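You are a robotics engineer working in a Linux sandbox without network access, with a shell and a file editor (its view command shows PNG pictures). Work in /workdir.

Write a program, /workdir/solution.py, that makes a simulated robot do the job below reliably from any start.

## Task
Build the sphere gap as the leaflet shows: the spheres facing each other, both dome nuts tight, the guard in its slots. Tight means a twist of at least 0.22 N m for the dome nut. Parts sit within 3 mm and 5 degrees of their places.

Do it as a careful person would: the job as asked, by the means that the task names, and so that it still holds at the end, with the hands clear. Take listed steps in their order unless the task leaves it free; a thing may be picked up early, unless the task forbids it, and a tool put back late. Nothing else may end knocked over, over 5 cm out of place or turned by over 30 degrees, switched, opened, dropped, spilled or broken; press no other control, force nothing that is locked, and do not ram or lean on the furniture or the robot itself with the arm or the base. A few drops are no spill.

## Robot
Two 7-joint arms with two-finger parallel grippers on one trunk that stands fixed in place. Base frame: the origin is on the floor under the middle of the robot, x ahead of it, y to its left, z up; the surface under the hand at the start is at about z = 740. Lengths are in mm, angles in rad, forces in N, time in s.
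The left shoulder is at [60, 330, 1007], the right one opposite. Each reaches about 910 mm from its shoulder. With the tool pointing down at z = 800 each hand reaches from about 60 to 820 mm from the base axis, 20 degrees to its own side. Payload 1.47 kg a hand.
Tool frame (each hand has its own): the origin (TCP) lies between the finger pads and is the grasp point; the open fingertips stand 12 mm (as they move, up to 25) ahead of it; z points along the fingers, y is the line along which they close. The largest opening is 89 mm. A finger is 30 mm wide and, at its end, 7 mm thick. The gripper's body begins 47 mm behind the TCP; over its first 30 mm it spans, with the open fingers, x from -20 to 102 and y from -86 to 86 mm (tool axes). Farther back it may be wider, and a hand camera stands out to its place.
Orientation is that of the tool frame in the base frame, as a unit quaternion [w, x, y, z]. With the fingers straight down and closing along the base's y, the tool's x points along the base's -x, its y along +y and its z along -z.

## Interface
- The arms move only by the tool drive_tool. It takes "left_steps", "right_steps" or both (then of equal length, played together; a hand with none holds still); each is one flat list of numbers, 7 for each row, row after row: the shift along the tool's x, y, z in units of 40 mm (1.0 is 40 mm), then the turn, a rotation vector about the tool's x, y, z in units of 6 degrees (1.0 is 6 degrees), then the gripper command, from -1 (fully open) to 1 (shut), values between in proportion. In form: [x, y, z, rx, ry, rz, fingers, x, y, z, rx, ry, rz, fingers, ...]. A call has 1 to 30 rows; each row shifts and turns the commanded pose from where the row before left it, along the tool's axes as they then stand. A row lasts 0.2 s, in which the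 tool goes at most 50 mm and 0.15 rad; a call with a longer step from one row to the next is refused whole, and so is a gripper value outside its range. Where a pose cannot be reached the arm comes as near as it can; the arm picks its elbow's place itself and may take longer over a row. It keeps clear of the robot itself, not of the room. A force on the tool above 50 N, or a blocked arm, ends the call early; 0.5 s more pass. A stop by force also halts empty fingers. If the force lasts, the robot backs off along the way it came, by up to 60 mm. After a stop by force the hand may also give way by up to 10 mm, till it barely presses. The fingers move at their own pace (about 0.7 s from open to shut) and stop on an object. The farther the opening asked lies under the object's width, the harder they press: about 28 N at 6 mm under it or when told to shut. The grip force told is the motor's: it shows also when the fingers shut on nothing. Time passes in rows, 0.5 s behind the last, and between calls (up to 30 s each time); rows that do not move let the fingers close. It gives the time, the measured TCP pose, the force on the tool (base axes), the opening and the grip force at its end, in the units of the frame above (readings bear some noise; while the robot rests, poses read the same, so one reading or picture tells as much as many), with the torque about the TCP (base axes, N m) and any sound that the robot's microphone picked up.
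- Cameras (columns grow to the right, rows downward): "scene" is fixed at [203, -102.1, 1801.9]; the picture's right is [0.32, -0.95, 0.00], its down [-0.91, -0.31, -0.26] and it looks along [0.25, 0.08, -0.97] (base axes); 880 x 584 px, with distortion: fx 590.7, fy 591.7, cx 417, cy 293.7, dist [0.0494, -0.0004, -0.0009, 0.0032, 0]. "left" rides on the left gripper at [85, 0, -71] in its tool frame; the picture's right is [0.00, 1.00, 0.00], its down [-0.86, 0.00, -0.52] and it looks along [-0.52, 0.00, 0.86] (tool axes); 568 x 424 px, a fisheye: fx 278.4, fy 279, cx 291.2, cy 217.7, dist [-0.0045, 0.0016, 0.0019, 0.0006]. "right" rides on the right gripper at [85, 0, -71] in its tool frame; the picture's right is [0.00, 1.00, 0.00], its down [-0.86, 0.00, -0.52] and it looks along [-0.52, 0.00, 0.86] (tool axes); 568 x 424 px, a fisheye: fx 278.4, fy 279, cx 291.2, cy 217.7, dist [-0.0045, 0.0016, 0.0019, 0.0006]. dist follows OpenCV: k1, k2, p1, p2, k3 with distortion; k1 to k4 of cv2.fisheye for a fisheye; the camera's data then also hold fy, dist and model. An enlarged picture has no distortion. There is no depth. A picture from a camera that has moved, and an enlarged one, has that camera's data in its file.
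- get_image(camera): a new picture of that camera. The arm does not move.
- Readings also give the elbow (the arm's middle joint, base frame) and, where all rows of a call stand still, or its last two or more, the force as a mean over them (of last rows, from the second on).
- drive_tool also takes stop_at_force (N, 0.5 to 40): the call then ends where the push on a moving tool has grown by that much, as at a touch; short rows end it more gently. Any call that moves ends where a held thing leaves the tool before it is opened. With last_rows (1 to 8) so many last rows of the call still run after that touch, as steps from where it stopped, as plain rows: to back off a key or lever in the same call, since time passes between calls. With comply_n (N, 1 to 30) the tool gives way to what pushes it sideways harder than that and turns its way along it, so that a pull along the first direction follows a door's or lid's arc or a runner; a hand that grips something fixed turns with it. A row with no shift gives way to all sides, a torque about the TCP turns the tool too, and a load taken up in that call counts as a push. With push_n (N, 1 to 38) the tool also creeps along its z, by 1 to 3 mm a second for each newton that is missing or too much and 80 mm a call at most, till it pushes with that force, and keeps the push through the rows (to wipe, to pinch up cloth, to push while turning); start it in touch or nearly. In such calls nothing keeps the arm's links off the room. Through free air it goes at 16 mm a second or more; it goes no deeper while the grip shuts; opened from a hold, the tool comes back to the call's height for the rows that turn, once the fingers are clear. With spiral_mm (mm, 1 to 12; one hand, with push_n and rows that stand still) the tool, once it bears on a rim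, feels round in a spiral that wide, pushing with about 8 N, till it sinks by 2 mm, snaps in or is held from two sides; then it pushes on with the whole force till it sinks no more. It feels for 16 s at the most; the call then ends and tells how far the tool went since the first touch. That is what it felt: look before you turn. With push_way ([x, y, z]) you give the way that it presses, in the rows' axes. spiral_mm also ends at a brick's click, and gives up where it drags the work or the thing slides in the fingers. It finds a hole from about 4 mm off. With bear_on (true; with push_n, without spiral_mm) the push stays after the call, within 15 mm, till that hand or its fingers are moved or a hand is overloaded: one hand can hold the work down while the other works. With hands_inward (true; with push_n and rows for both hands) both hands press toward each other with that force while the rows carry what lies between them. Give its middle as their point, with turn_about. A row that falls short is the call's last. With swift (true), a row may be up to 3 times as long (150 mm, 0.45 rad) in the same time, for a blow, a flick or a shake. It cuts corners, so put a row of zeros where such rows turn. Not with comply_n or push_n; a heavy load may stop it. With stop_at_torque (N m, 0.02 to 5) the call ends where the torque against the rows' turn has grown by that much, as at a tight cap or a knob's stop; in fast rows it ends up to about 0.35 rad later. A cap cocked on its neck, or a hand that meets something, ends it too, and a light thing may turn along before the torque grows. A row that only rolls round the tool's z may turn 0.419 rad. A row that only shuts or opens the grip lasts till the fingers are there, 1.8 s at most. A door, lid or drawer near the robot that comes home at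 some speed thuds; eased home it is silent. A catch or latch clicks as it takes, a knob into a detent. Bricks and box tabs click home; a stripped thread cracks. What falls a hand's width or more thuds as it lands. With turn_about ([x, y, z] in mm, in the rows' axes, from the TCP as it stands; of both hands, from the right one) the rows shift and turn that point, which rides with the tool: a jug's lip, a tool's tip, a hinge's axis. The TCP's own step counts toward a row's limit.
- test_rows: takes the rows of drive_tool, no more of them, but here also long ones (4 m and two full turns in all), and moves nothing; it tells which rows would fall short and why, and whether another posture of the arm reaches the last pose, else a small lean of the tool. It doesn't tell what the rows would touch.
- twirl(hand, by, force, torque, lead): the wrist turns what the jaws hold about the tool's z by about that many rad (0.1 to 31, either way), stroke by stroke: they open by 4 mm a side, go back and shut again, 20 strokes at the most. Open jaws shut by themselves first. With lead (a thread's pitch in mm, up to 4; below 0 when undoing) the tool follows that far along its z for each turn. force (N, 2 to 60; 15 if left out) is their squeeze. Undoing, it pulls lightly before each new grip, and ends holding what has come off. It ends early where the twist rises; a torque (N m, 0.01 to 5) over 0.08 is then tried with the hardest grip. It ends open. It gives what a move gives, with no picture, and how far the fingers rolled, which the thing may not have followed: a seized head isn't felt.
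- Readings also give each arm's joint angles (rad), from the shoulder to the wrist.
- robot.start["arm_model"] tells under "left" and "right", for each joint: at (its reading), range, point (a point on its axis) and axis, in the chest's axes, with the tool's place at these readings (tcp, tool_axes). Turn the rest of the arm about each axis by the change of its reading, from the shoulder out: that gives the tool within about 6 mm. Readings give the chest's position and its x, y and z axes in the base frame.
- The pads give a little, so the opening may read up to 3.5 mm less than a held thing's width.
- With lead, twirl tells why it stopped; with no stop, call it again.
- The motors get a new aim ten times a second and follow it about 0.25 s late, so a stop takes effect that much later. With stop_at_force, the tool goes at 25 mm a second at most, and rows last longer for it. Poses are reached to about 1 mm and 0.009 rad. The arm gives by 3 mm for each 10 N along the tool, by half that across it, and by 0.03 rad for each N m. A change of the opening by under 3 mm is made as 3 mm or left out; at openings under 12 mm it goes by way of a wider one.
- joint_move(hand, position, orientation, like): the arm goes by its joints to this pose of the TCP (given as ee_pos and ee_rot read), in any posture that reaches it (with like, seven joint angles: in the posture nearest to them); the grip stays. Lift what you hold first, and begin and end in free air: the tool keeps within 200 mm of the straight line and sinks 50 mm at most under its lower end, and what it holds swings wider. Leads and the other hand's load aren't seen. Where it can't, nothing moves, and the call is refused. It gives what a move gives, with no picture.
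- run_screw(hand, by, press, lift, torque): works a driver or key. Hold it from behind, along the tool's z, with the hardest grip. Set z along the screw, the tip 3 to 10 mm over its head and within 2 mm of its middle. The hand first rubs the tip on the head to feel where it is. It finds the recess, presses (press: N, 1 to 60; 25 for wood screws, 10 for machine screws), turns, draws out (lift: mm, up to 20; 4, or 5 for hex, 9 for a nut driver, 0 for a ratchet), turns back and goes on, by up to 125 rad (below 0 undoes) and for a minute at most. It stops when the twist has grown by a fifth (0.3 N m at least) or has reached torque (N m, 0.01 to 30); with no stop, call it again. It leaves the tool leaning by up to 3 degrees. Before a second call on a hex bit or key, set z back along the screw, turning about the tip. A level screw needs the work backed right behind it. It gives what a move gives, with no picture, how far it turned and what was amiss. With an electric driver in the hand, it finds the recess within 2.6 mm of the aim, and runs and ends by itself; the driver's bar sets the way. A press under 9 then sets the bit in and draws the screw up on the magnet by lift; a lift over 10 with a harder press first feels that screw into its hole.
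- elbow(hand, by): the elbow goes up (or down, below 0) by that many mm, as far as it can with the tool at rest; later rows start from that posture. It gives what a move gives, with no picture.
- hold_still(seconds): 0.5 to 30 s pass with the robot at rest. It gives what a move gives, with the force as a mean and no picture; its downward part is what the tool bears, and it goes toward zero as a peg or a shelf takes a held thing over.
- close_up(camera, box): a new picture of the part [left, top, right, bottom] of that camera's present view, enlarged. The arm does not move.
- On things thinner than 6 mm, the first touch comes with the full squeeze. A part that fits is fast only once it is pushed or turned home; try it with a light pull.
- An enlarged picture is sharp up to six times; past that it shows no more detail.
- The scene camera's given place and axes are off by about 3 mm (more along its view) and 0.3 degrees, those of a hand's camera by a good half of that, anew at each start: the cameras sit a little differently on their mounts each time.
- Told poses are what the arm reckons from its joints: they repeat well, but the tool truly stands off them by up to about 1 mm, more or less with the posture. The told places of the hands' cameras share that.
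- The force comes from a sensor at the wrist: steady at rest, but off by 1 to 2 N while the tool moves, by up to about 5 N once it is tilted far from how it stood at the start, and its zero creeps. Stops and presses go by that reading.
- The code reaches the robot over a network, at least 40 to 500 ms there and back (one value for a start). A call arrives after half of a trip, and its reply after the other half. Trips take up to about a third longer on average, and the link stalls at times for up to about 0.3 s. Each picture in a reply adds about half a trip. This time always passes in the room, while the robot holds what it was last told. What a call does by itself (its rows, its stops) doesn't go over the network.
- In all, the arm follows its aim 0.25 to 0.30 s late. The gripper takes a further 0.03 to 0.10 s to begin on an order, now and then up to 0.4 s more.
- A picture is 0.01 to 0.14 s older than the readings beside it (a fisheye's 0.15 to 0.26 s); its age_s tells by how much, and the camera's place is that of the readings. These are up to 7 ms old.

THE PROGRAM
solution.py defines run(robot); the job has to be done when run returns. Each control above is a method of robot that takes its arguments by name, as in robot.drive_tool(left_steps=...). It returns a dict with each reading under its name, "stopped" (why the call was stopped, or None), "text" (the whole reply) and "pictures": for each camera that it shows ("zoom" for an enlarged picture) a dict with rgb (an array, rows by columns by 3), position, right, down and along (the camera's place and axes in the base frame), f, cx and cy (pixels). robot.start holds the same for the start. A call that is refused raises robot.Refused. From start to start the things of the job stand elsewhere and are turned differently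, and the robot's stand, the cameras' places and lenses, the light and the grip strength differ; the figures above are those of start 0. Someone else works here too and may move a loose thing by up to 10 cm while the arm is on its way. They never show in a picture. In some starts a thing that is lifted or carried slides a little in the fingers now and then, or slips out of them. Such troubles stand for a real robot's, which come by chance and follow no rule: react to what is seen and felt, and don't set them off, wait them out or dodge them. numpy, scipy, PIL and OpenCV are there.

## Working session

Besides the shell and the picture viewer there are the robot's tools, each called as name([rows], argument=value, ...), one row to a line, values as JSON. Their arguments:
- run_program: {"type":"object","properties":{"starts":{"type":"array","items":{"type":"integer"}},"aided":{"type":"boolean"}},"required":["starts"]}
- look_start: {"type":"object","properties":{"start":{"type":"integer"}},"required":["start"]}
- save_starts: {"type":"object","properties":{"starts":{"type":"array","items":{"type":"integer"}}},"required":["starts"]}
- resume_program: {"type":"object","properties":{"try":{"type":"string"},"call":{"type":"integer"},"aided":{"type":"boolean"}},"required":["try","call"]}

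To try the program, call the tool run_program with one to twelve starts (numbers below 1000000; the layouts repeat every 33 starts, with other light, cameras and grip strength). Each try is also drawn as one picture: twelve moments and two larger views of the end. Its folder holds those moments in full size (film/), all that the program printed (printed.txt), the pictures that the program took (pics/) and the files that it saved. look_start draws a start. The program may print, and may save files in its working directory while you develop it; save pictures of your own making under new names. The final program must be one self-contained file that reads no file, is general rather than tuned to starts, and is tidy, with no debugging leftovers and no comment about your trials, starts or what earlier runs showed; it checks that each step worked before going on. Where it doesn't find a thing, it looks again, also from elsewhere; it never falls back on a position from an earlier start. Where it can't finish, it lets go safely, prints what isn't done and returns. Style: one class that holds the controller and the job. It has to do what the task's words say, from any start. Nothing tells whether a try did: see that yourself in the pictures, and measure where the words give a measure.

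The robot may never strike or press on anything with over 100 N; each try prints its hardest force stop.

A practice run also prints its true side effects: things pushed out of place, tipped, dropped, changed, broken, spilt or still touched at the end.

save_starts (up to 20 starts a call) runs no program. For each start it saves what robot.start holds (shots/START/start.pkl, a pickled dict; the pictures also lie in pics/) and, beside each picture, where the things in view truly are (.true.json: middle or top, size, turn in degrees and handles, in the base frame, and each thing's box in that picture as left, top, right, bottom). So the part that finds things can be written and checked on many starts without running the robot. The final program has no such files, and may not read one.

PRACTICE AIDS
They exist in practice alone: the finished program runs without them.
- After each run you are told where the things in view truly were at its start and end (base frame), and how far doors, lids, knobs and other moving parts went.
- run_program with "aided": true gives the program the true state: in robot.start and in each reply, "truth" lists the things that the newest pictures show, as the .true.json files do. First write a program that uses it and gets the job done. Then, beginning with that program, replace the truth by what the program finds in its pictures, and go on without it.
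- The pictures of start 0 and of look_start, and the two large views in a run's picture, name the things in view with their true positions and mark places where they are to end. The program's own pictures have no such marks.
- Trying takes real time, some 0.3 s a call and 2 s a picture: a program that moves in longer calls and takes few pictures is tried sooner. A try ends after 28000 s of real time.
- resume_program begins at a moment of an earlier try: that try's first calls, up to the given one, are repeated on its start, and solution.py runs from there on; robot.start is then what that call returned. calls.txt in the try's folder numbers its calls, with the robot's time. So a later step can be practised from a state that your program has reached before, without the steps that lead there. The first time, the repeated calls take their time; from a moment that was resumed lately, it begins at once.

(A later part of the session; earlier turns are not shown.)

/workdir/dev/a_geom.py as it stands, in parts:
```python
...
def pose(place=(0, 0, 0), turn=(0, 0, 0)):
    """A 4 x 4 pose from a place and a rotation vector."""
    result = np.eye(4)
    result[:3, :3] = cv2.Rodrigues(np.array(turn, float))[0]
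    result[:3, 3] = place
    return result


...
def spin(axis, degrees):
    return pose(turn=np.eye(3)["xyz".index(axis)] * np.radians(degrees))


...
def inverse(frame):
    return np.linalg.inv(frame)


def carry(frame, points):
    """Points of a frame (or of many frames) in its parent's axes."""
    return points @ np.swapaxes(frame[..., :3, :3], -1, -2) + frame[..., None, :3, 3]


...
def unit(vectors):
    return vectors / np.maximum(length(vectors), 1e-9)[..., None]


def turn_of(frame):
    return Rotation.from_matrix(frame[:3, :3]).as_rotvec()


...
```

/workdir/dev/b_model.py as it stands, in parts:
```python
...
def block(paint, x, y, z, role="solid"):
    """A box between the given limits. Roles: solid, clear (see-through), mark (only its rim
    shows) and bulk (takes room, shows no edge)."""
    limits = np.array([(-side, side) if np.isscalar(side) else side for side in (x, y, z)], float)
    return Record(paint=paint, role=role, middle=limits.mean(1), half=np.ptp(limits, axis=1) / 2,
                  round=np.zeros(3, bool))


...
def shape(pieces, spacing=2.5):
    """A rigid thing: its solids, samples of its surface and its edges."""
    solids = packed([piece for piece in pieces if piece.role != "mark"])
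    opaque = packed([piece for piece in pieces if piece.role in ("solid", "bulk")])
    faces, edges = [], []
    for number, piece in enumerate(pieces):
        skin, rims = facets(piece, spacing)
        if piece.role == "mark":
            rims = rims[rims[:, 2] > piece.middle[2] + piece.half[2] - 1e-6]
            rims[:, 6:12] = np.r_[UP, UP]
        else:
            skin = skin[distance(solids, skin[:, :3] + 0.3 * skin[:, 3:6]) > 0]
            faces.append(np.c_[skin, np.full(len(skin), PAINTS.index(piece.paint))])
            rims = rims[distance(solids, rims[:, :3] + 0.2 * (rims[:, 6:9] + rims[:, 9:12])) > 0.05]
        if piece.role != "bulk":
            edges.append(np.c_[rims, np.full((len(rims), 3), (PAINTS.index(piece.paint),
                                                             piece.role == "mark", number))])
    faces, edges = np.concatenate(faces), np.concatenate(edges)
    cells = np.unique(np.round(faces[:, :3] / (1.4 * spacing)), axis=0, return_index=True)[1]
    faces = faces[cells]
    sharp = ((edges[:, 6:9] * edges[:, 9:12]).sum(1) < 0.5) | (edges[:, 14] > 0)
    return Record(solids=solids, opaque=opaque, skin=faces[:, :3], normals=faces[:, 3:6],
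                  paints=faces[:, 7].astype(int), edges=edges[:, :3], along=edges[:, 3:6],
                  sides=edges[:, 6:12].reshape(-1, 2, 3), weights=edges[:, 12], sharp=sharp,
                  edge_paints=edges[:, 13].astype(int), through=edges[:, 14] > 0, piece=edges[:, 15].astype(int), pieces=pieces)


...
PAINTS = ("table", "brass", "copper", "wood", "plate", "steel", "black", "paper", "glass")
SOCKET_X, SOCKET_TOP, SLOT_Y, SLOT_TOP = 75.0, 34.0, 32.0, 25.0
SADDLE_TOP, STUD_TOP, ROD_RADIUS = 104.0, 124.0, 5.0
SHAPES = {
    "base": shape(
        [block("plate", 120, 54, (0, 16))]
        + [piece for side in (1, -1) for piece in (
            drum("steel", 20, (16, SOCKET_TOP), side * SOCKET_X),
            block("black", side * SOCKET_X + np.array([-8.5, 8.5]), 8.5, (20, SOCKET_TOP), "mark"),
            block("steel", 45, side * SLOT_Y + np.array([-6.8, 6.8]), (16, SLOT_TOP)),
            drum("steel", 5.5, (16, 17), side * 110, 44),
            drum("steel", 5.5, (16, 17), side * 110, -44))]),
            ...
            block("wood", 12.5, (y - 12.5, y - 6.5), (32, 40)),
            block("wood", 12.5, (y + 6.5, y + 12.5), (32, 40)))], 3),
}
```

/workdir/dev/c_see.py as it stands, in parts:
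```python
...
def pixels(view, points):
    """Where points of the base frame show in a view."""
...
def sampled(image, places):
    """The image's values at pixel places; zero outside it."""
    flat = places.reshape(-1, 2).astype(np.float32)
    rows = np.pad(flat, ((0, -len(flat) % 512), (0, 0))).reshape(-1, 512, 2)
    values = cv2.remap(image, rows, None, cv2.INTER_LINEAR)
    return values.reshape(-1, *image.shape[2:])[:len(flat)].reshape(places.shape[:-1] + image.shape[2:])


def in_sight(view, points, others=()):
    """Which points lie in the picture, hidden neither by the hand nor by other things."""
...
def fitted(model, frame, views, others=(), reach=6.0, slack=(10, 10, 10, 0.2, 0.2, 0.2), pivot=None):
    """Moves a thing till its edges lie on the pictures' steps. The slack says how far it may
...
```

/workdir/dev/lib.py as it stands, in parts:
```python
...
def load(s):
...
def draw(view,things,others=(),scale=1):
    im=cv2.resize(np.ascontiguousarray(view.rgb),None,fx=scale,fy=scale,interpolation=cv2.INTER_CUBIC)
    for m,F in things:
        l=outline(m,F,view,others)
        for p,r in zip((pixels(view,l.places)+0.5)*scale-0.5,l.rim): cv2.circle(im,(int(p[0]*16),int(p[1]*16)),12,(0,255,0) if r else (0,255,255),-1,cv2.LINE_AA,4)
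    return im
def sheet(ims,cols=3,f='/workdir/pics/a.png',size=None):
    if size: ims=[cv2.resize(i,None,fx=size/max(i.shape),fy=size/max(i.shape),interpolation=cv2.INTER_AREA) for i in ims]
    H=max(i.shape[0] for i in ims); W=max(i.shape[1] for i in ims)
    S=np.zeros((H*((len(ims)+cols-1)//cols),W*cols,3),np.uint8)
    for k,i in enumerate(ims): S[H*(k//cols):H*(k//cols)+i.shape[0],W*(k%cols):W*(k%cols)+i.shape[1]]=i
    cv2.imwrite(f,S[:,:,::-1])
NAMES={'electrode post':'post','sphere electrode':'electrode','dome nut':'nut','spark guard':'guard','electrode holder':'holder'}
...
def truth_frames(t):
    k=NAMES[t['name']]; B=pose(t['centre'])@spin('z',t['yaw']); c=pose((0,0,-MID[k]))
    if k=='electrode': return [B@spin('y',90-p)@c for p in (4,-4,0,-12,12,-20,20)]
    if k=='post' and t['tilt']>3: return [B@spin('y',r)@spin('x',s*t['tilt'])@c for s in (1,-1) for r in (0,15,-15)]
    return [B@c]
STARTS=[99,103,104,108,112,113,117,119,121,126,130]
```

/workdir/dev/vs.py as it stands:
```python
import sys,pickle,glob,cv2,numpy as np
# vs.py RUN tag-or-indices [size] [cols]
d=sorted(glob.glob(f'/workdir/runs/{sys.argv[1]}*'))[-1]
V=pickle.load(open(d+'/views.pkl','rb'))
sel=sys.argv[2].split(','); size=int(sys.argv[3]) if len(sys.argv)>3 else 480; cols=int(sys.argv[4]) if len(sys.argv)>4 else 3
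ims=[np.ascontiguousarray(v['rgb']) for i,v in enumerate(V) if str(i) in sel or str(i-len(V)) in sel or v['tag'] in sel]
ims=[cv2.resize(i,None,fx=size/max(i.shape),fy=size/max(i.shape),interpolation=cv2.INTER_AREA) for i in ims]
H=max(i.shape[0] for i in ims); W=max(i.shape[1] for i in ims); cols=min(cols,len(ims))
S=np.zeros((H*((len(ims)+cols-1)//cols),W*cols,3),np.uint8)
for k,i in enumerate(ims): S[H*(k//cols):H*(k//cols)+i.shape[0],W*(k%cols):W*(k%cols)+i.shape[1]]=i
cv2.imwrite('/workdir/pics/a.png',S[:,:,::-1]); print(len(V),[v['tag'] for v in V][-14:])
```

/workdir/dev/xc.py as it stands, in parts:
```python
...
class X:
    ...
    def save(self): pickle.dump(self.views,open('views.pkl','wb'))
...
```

resume_program(try="014_start2", call=198)

```text
start 2: the program ran to its end; ended at 331 s after 44 calls; force stops 0; side effects: gap guard is still touched; picture: runs/015_start2/film.png
truly, at the start (base frame, mm): electrode post middle [583.0, 100.0, 802.0], turned 162.0 degrees; sphere electrode middle [362.0, 45.0, 757.0], turned -23.0 degrees; electrode post middle [450.0, 285.0, 812.0], turned -69.0 degrees; sphere electrode middle [327.0, 180.0, 761.0], turned -160.0 degrees; spark guard middle [518.0, -235.0, 824.0], turned -74.0 degrees; dome nut middle [336.0, -149.0, 752.0], turned -148.0 degrees; dome nut middle [361.0, -339.0, 752.0], turned -29.0 degrees; electrode holder middle [431.0, 238.0, 760.0], turned -94.0 degrees; arrester housing middle [510.0, -420.0, 791.0], turned -90.0 degrees; varistor middle [390.0, -400.0, 751.0], turned -90.0 degrees; leaflet middle [724.0, -10.0, 873.0], turned -90.0 degrees; varistor middle [390.0, -470.0, 751.0], turned -90.0 degrees; varistor middle [510.0, -520.0, 751.0], turned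 -90.0 degrees
truly, at the end (base frame, mm): electrode post middle [490.0, 65.0, 818.0], turned 87.0 degrees; sphere electrode middle [490.0, 61.0, 867.0], turned -93.0 degrees; electrode post middle [450.0, 285.0, 812.0], turned -69.0 degrees; sphere electrode middle [327.0, 180.0, 761.0], turned -160.0 degrees; spark guard middle [490.0, -11.0, 838.0], turned -90.0 degrees; dome nut middle [490.0, 65.0, 884.0], turned 30.0 degrees; dome nut middle [361.0, -339.0, 752.0], turned -29.0 degrees; leaflet middle [724.0, -10.0, 873.0], turned -90.0 degrees; electrode holder middle [431.0, 238.0, 760.0], turned -94.0 degrees; arrester housing middle [510.0, -420.0, 791.0], turned -90.0 degrees; varistor middle [390.0, -400.0, 751.0], turned -90.0 degrees
cal right [-0.08  0.05 -3.26] [-0.34 -0.    0.03] base [490.37  -9.32 740.  ] [ 0.04 -0.05 89.92]
guard [ 517.86 -233.42  738.89] x [ 0.27 -0.96  0.  ] z [-0.  0.  1.]
0.554584137563449
34 gripped [ 517.2 -233.4  883.2] lean [-0.48 -0.07] yaw -73.9 F [0.4, -0.2, -0.3] M [0.03, 0.06, 0.0] w 68.0 27.7 
held0 [  1.01   0.8  144.3 ] x [-1.   -0.    0.01] z [-0.01 -0.   -1.  ]
36 lifted [ 516.5 -233.7 1054. ] lean [ 0.04 -0.32] yaw -74.2 F [0.4, -0.6, -1.8] M [0.09, 0.06, 0.0] w 68.0 28.0 
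held1 [  0.1    0.77 142.64] x [-1.   -0.   -0.01] z [ 0.01 -0.01 -1.  ]
0.5489079901644697
41 over [490.4  -9.8 915.8] lean [0.08 0.08] yaw -89.8 F [0.8, -0.5, -1.7] M [0.08, 0.11, 0.0] w 68.0 27.8 
held2 [  0.09   0.58 143.54] x [-1.   -0.   -0.01] z [ 0.01 -0.01 -1.  ]
0.5438252852614976
43 in [490.3  -9.  897.5] lean [-0.41  0.08] yaw -89.8 F [1.0, 0.1, 2.1] M [0.04, 0.18, -0.01] w 68.0 27.6 
short -2.806162840279967
```

```bash
cd /workdir && python3 dev/vs.py 015 guard,around,held,over,in 480 3; tail -1 runs/015*/calls.txt
```

```text
10 ['base', 'base', 'base', 'base', 'guard', 'guard', 'around', 'held', 'over', 'in']
242 330.9 s close_up
```

View /workdir/pics/a.png

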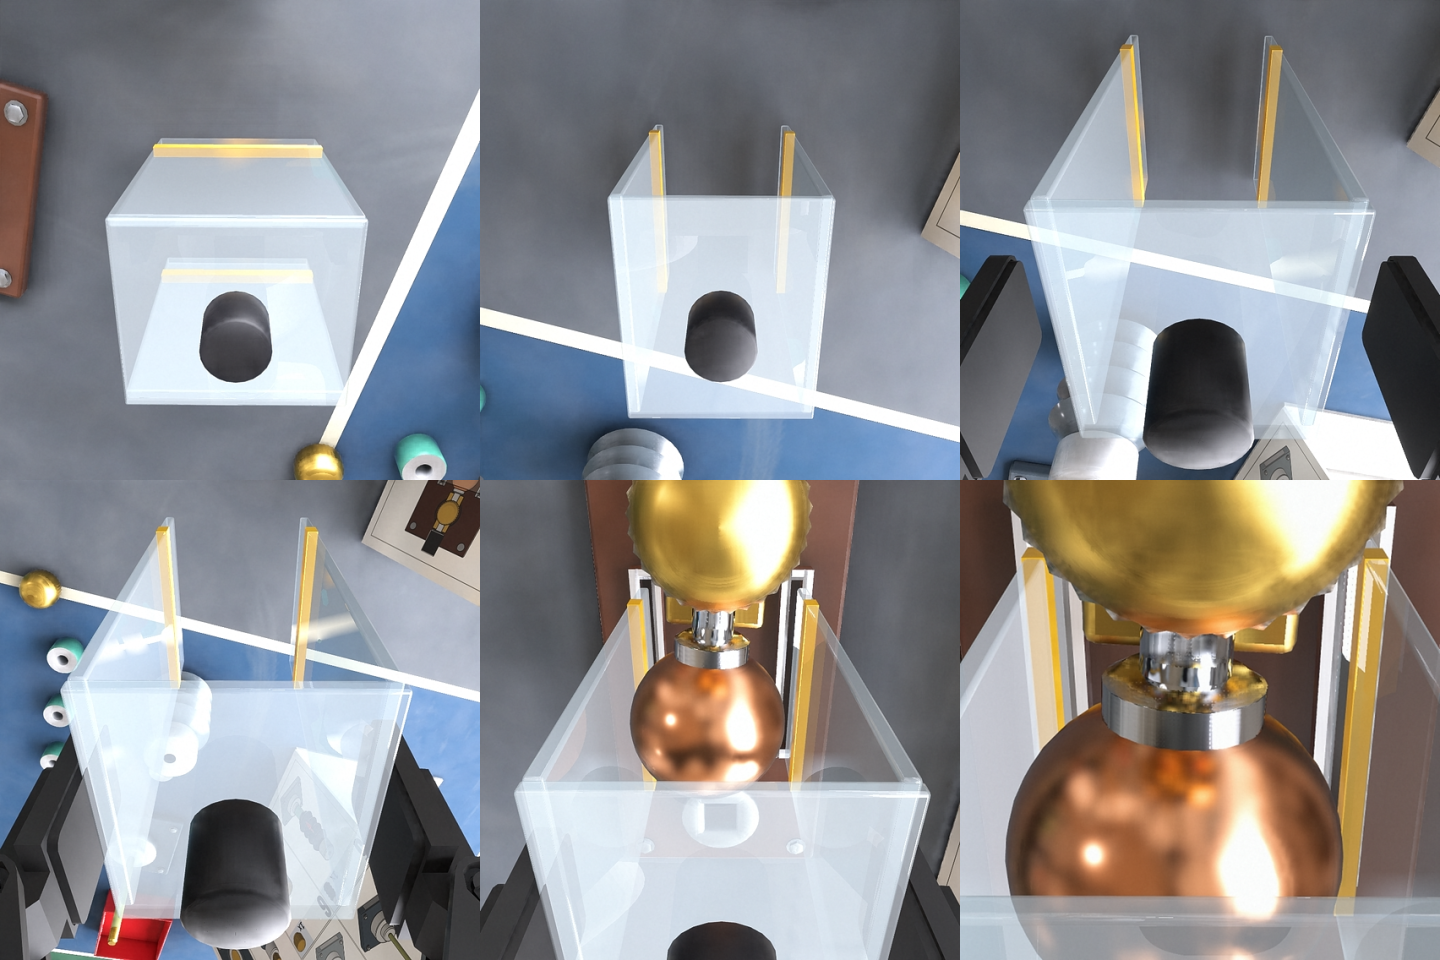

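```bash
cd /workdir
python3 - <<'E'
p='/workdir/dev/b_model.py'; s=open(p).read()
s=s.replace('75.0, 34.0, 32.0, 25.0','75.0, 33.0, 32.0, 23.0').replace('54, (0, 16))','54, (0, 14))').replace('(16, SOCKET_TOP)','(14, SOCKET_TOP)').replace('(16, SLOT_TOP)','(14, SLOT_TOP)').replace('(16, 17)','(14, 15.3)')
open(p,'w').write(s)
E
cd dev && python3 - <<'E'
from lib import *
init=pickle.load(open('init.pkl','rb'))
ims=[]
for s in STARTS:
    V,T=load(s); B=init[s][0][0][1]
    d={t['name']:t for t in T}
    h=d.get('arrester housing'); l=d['leaflet']; o=d['electrode holder']
    print(s,B[:3,3].round(1),'housing',h and np.array(h['centre'])-B[:3,3],'leaf',np.array(l['centre'])-B[:3,3],l['yaw'],'holder',(np.array(o['centre'])-B[:3,3])[:2],o['yaw'])
    if s in (103,104,108,112,113,119):
        xs=np.arange(-260,400,1.5); ys=np.arange(-560,440,1.5)
        P=np.stack(np.meshgrid(B[0,3]+xs,B[1,3]+ys,[740.],indexing='ij'),-1)[:,:,0]; st=[]
        for v in V:
            if v.tag!='wide': continue
            im=sampled(v.rgb.astype(np.float32),pixels(v,P)); ok=in_sight(v,P[::4,::4].reshape(-1,3)).reshape(P[::4,::4].shape[:2])
            ok=cv2.resize(ok.astype(np.float32),P.shape[1::-1])>0.99; im[~ok]=np.nan; st.append(im)
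        import warnings; warnings.simplefilter('ignore')
        m=np.nan_to_num(np.nanmedian(st,0)).astype(np.uint8)
        for x in range(-200,400,100): m[int((x+260)/1.5),::3]=(255,0,0)
        for y in range(-500,440,100): m[::3,int((y+560)/1.5)]=(255,0,0)
        ims.append(m[::-1,::-1])
sheet(ims,3,size=560)
E
```

```text
99 [504.9 -10.6 740. ] housing [  55.09 -409.39   51.01] leaf [262.09 -45.39 133.01] -89.0 holder [ 24.09 226.61] -78.0
103 [491.2  88.7 739.9] housing [  18.77 -408.75   51.09] leaf [259.77 -97.75 133.09] -87.0 holder [-58.23 237.25] -91.0
104 [489.7  39.9 740.2] housing [  20.32 -409.88   50.79] leaf [234.32   0.12 132.79] -90.0 holder [ -5.68 222.12] -85.0
108 [437.5  40.8 740.1] housing [  22.51 -410.79   50.94] leaf [236.51  -0.79 132.94] -90.0 holder [-66.49 223.21] -79.0
112 [490.6  38.8 739.8] housing [  19.45 -408.83   51.23] leaf [238.45 -62.83 133.23] -86.0 holder [-86.55 235.17] -101.0
113 [540.   89.9 740.3] housing [  19.97 -409.95   50.7 ] leaf [233.97   0.05 132.7 ] -90.0 holder [-20.03 234.05] -82.0
117 [484.6 -57.4 740.2] housing [  25.41 -412.55   50.78] leaf [266.41 -57.55 132.78] -80.0 holder [-13.59 234.45] -88.0
119 [440.4  39.8 740.3] housing [  19.58 -409.8    50.66] leaf [233.58   0.2  132.66] -90.0 holder [ -6.42 228.2 ] -94.0
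121 [488.8 -10.1 740.2] housing [  21.16 -409.88   50.81] leaf [245.16 -12.88 132.81] -87.0 holder [ -5.84 236.12] -93.0
126 [537.5  39.7 739.9] housing [  22.47 -409.69   51.09] leaf [259.47 -78.69 133.09] -85.0 holder [-28.53 249.31] -90.0
130 [489.2 -60.7 740.1] housing [  20.8  -409.35   50.87] leaf [223.8    9.65 132.87] -89.0 holder [-88.2  208.65] -85.0
```

View /workdir/pics/a.png

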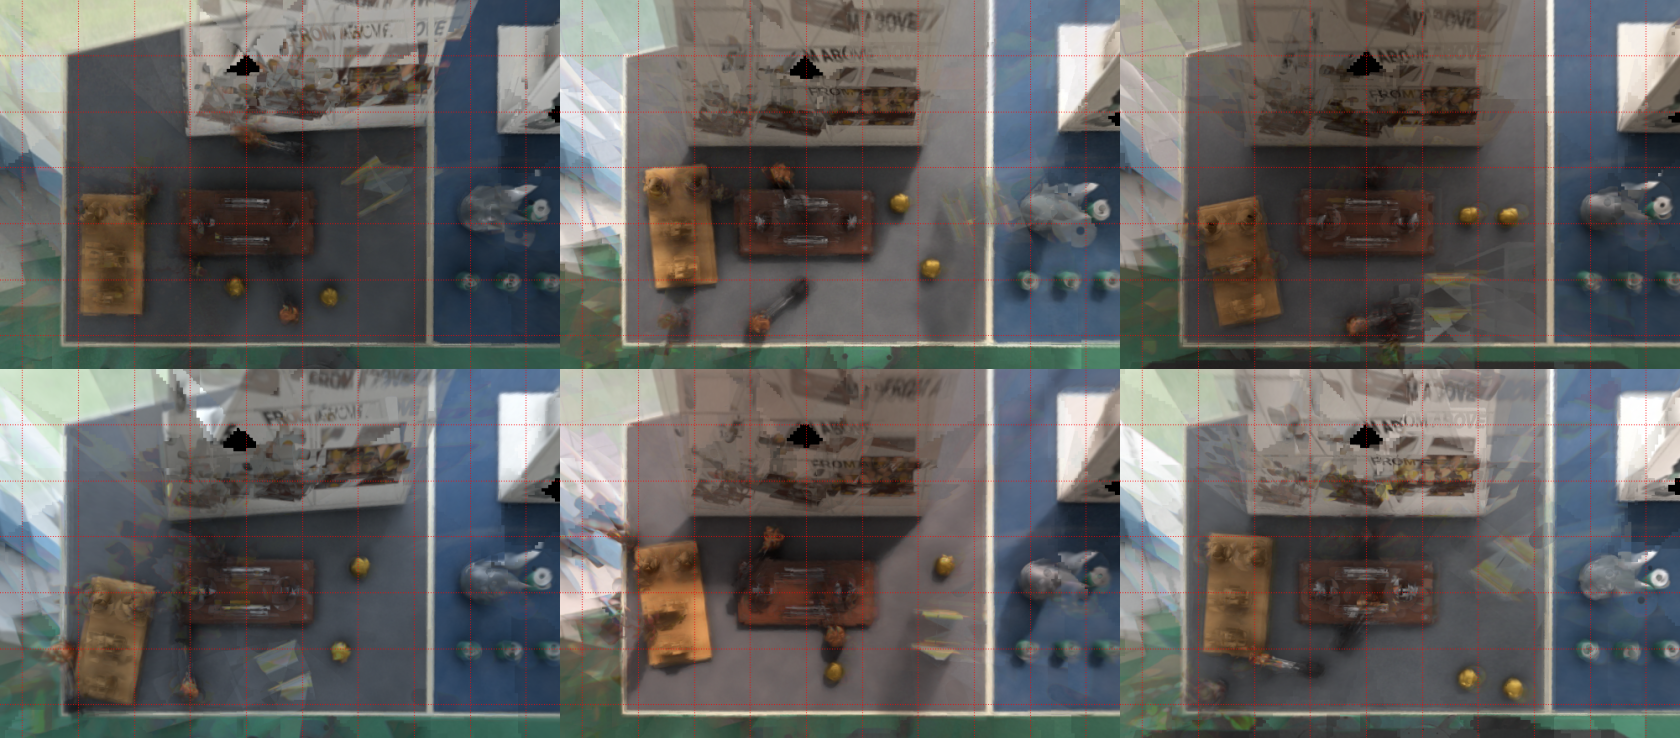

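```bash
cd /workdir
cd dev && cat >> lib.py <<'E'
def true_base(T):
    h=[t for t in T if t['name']=='arrester housing'][0]['centre']; return pose((h[0]-20,h[1]+410,740))@spin('z',90)
E
python3 - <<'E'
from lib import *
data=[]
for s in (103,104,112,119,126):
    V,T=load(s); l=[t for t in T if t['name']=='leaflet'][0]
    F=pose((l['centre'][0],l['centre'][1],740))@spin('z',l['yaw'])@pose((0,-96.5,0))
    data.append(([v for v in V if v.tag=='wide'],F))
for lean in (14,17,20,23,26,29):
    H=264/np.cos(np.radians(lean)); m=shape([block('paper',210,(0,3),(0,H))],6); r=[]
    for V,F in data:
        G,met=fitted(m,F@spin('x',-lean),V,reach=6,slack=(3,3,3,.02,.003,.01)); d=inverse(F)@G; r.append(np.r_[met,d[:3,3],np.degrees(turn_of(d))[0]])
    print(lean,H,np.mean(r,0))
V,F=data[1]
lean=20; m=shape([block('paper',210,(0,3),(0,281))],6)
sheet([draw(v,[(m,F@spin('x',-lean))]) for v in (V[0],V[6],V[7])],3)
E
```

```text
14 272.0819981483731 [  0.39  -1.67   1.09  -1.11 -14.98]
17 276.0626237126071 [  0.41  -1.83   0.27  -0.5  -18.02]
20 280.9429319336408 [  0.43   0.62   1.26  -1.73 -23.18]
23 286.7991396349982 [  0.49   1.32   0.14  -0.15 -27.56]
26 293.7269122854499 [  0.54   1.29  -0.     0.19 -29.53]
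29 301.8454739185565 [  0.55   1.23  -0.04   0.32 -29.64]
```

View /workdir/pics/a.png

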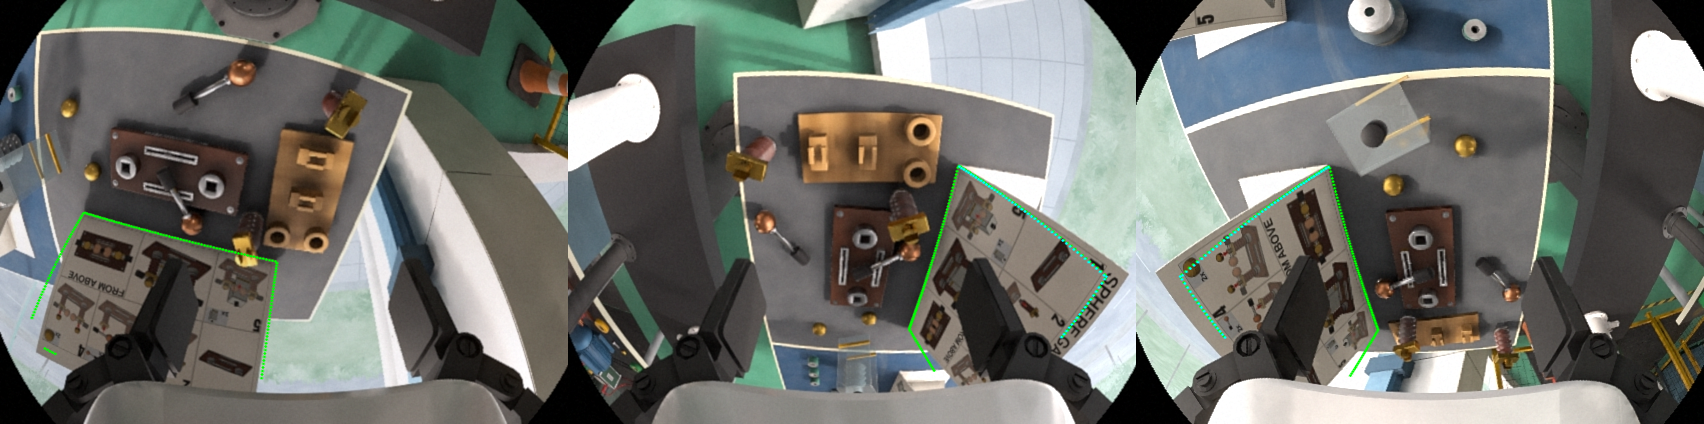

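```bash
cd /workdir/dev && python3 - <<'E'
p='/workdir/dev/b_model.py'; s=open(p).read()
s=s.replace('''(32, 40)))], 3),
}''','''(32, 40)))], 3),
    "leaflet": shape([block("paper", 210, (0, 3), (0, 304))], 6),
}''')
open(p,'w').write(s)
E
cat > col.py <<'E'
from lib import *
# refit everything with truth-initialised poses, keep as reference
if not os.path.exists('ref.pkl'):
    ref={}
    for s in [0,23]+STARTS:
        V,T=load(s); W=[v for v in V if v.tag=='wide']; things=[('base',true_base(T))]
        for t in T:
            if t['name']=='leaflet' and t['centre'][1]>things[0][1][1,3]-300: things.append(('leaflet',pose((t['centre'][0],t['centre'][1],740))@spin('z',t['yaw'])@pose((0,-96.5,0))@spin('x',-30)))
            if t['name'] not in NAMES: continue
            k=NAMES[t['name']]; Z=[v for v in V if v.tag==t['name']] or W
            r=max((fitted(SHAPES[k],F,Z,reach=4,slack=(1,1,1,.1,.1,.1)) for F in truth_frames(t)),key=lambda r:r[1]); things.append((k,r[0]))
        ref[s]=things
    pickle.dump(ref,open('ref.pkl','wb'))
ref=pickle.load(open('ref.pkl','rb')); S=[]
for s in ref:
    V,T=load(s); W=[v for v in V if v.tag=='wide']; recs=[Record(shape=SHAPES[k],frame=F) for k,F in ref[s]]; B=ref[s][0][1]
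    row=[]
    for v in W:
        G=carry(B,np.stack(np.meshgrid(np.arange(-300,300,8.),np.arange(-130,200,8.),[0]),-1).reshape(-1,3)); ok=in_sight(v,G,recs)
        t=sampled(v.tones,pixels(v,G[ok])); w=np.median(t,0); row.append(w); S.append(np.c_[t-w,np.zeros(len(t)),np.full(len(t),s)][::4])
        for r in recs:
            m=r.shape; P=carry(r.frame,m.skin); N=m.normals@r.frame[:3,:3].T; f=(unit(v.camera[:3,3]-P)*N).sum(1)>0.5
            P=(P+N*0.6)[f]; c=m.paints[f]; ok=in_sight(v,P,recs); t=sampled(v.tones,pixels(v,P[ok])) if ok.any() else np.zeros((0,3))
            c=c[ok].copy()
            if m is SHAPES['guard']: c[c==1]=9
            if m is SHAPES['post']: c[c==4]=10
            S.append(np.c_[t-w,c,np.full(len(t),s)])
    row=np.array(row); print(s,'left',row[0::2].mean(0),row[0::2].std(0),'right',row[1::2].mean(0),row[1::2].std(0))
S=np.concatenate(S); np.save('col.npy',S)
names=list(PAINTS)+['band','shed']; ims=[]
for i,n in enumerate(names):
    d=S[S[:,3]==i]; print(n,len(d),np.percentile(d[:,:3],[10,50,90],axis=0).T.round(2).tolist())
    H=np.histogram2d(d[:,2],d[:,1],bins=(100,75),range=((-.4,1.6),(-.4,1.1)))[0]; H=np.sqrt(H/H.max())
    im=cv2.applyColorMap((cv2.resize(H[::-1],None,fx=3,fy=3,interpolation=0)*255).astype(np.uint8),cv2.COLORMAP_TURBO)[:,:,::-1].copy()
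    for g in np.arange(0,1.6,.4): im[int(300-(g+.4)*150)-1,::4]=255; im[::4,min(224,int((g+.4)*150))]=255
    cv2.putText(im,n,(4,16),0,.5,(255,255,255)); ims.append(im)
sheet(ims,6)
E
python3 col.py
```

```text
Traceback (most recent call last):
  File "/workdir/dev/col.py", line 23, in <module>
    P=(P+N*0.6)[f]; c=m.paints[f]; ok=in_sight(v,P,recs); t=sampled(v.tones,pixels(v,P[ok])) if ok.any() else np.zeros((0,3))
                                      ~~~~~~~~^^^^^^^^^^
  File "/workdir/dev/c_see.py", line 28, in in_sight
    free = sampled(view.valid, pixels(view, points)) > 0.99
           ~~~~~~~^^^^^^^^^^^^^^^^^^^^^^^^^^^^^^^^^^
  File "/workdir/dev/c_see.py", line 21, in sampled
    values = cv2.remap(image, rows, None, cv2.INTER_LINEAR)
cv2.error: OpenCV(4.12.0) /io/opencv/modules/imgproc/src/imgwarp.cpp:1703: error: (-215:Assertion failed) !_map1.empty() in function 'remap'
```

View /workdir/pics/a.png

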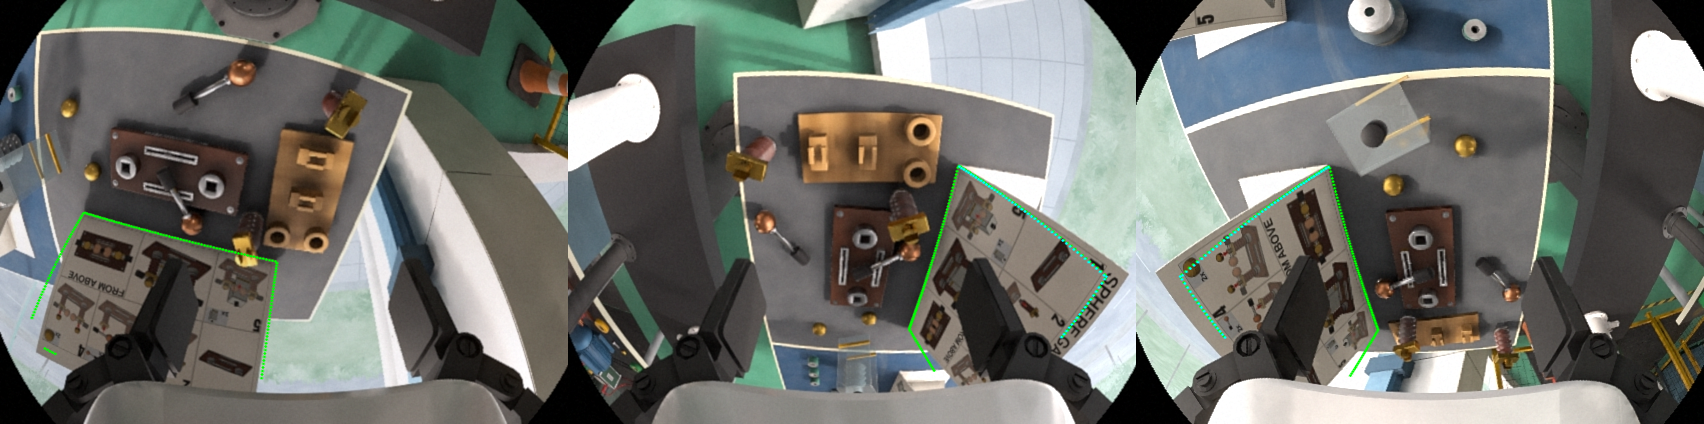

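```bash
cd /workdir/dev && sed -i 's/rows = np.pad(flat, ((0, -len(flat) % 512), (0, 0)))/rows = np.pad(flat, ((0, 512 - len(flat) % 512), (0, 0)))/' c_see.py && python3 col.py
```

```text
0 left [ 4.24  0.   -0.01] [0.13 0.   0.  ] right [ 4.35  0.01 -0.02] [0.18 0.   0.  ]
23 left [4.22 0.01 0.02] [0.08 0.   0.  ] right [4.25 0.01 0.01] [0.06 0.   0.  ]
99 left [ 4.34 -0.07 -0.04] [0.09 0.   0.  ] right [ 4.46 -0.14 -0.08] [0.06 0.   0.  ]
103 left [ 4.21 -0.02 -0.02] [0.08 0.   0.  ] right [ 4.19 -0.08 -0.06] [0.1 0.  0. ]
104 left [ 4.6   0.04 -0.01] [0.09 0.   0.  ] right [4.68 0.02 0.01] [0.05 0.   0.  ]
108 left [ 4.21  0.04 -0.  ] [0.06 0.   0.  ] right [4.39 0.03 0.01] [0.15 0.   0.  ]
112 left [ 4.41 -0.12 -0.11] [0.16 0.   0.  ] right [ 4.42 -0.11 -0.1 ] [0.08 0.   0.  ]
113 left [4.67 0.13 0.01] [0.02 0.   0.  ] right [ 4.65  0.07 -0.01] [0.07 0.   0.  ]
117 left [ 4.28 -0.14 -0.1 ] [0.12 0.   0.  ] right [ 4.34 -0.11 -0.11] [0.09 0.   0.  ]
119 left [ 4.39 -0.03 -0.04] [0.15 0.   0.  ] right [ 4.57 -0.02 -0.04] [0.16 0.   0.  ]
121 left [ 4.39 -0.06 -0.03] [0.14 0.   0.  ] right [ 4.48 -0.03 -0.01] [0.13 0.   0.  ]
126 left [ 4.2  -0.14 -0.1 ] [0.1 0.  0. ] right [ 4.38 -0.09 -0.07] [0.09 0.   0.  ]
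130 left [ 4.2   0.   -0.01] [0.16 0.   0.  ] right [ 4.31 -0.01 -0.01] [0.16 0.   0.  ]
table 47426 [[-0.39, 0.0, 0.18], [-0.02, 0.0, 0.03], [-0.02, 0.0, 0.03]]
brass 47515 [[-0.55, -0.01, 0.55], [0.09, 0.33, 0.46], [0.17, 0.79, 0.99]]
copper 24965 [[-0.48, 0.1, 0.7], [0.33, 0.57, 0.69], [0.23, 0.41, 0.53]]
wood 103755 [[-0.34, 0.11, 0.42], [0.34, 0.41, 0.46], [0.37, 0.47, 0.54]]
plate 119683 [[-0.65, -0.36, -0.07], [0.24, 0.45, 0.56], [0.09, 0.18, 0.26]]
steel 66060 [[-0.6, 0.16, 0.65], [0.02, 0.07, 0.28], [0.01, 0.05, 0.13]]
black 17650 [[-0.84, -0.45, -0.02], [0.02, 0.06, 0.13], [0.0, 0.03, 0.09]]Traceback (most recent call last):
  File "/workdir/dev/col.py", line 32, in <module>
    d=S[S[:,3]==i]; print(n,len(d),np.percentile(d[:,:3],[10,50,90],axis=0).T.round(2).tolist())
                                   ~~~~~~~~~~~~~^^^^^^^^^^^^^^^^^^^^^^^^^^^
    return _quantile_unchecked(
        a, q, axis, out, overwrite_input, method, keepdims, weights)
    return _ureduce(a,
                    func=_quantile_ureduce_func,
    ...<5 lines>...
                    overwrite_input=overwrite_input,
                    method=method)
    r = func(a, **kwargs)
    result = _quantile(arr,
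                       quantiles=q,
    ...<2 lines>...
                       out=out,
                       weights=wgt)
    slices_having_nans = np.isnan(arr[-1, ...])
                                  ~~~^^^^^^^^^
IndexError: index -1 is out of bounds for axis 0 with size 0
```

View /workdir/pics/a.png

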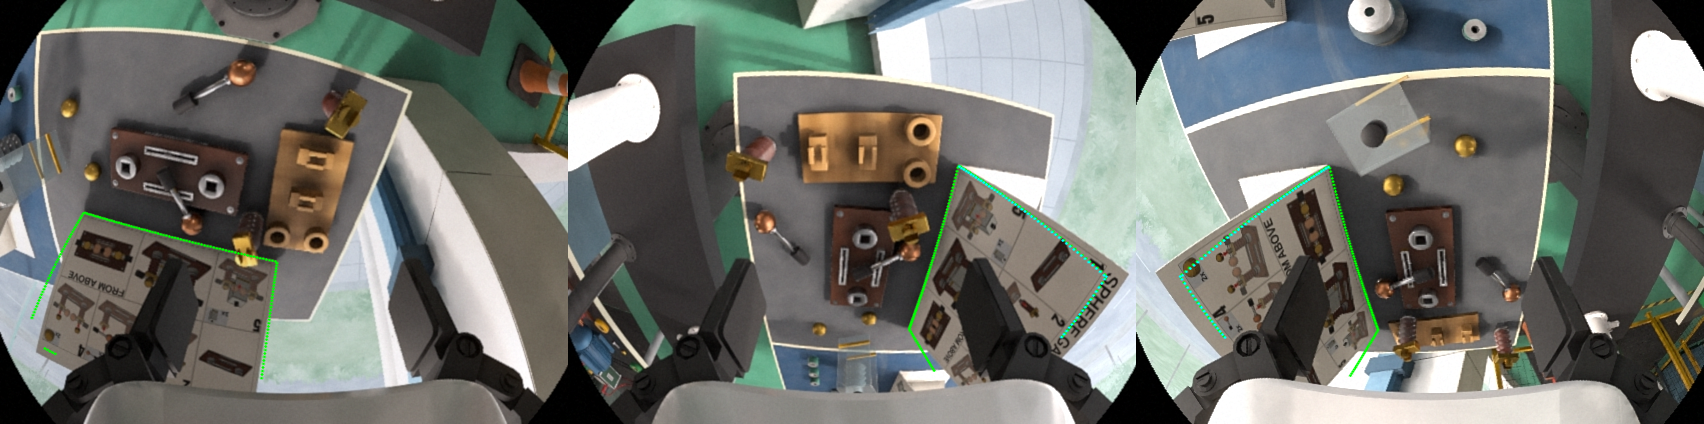

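```bash
cd /workdir/dev && sed -i 's|cells = np.unique(np.round(faces\[:, :3\] / (1.4 \* spacing)), axis=0, return_index=True)\[1\]|cells = np.unique(np.round(np.c_[faces[:, :3] / (1.4 * spacing), 0.6 * faces[:, 3:6]]), axis=0, return_index=True)[1]|' b_model.py && python3 col.py | tail -4
```

```text
paper 81729 [[-0.4, 0.34, 0.78], [0.07, 0.1, 0.31], [0.08, 0.11, 0.19]]
glass 53462 [[0.13, 0.4, 0.71], [-0.11, -0.04, 0.05], [-0.04, 0.02, 0.12]]
band 6757 [[0.17, 0.4, 0.61], [0.02, 0.17, 0.31], [0.1, 0.3, 0.63]]
shed 39880 [[-0.68, -0.2, 0.38], [0.12, 0.31, 0.53], [0.04, 0.09, 0.25]]
```

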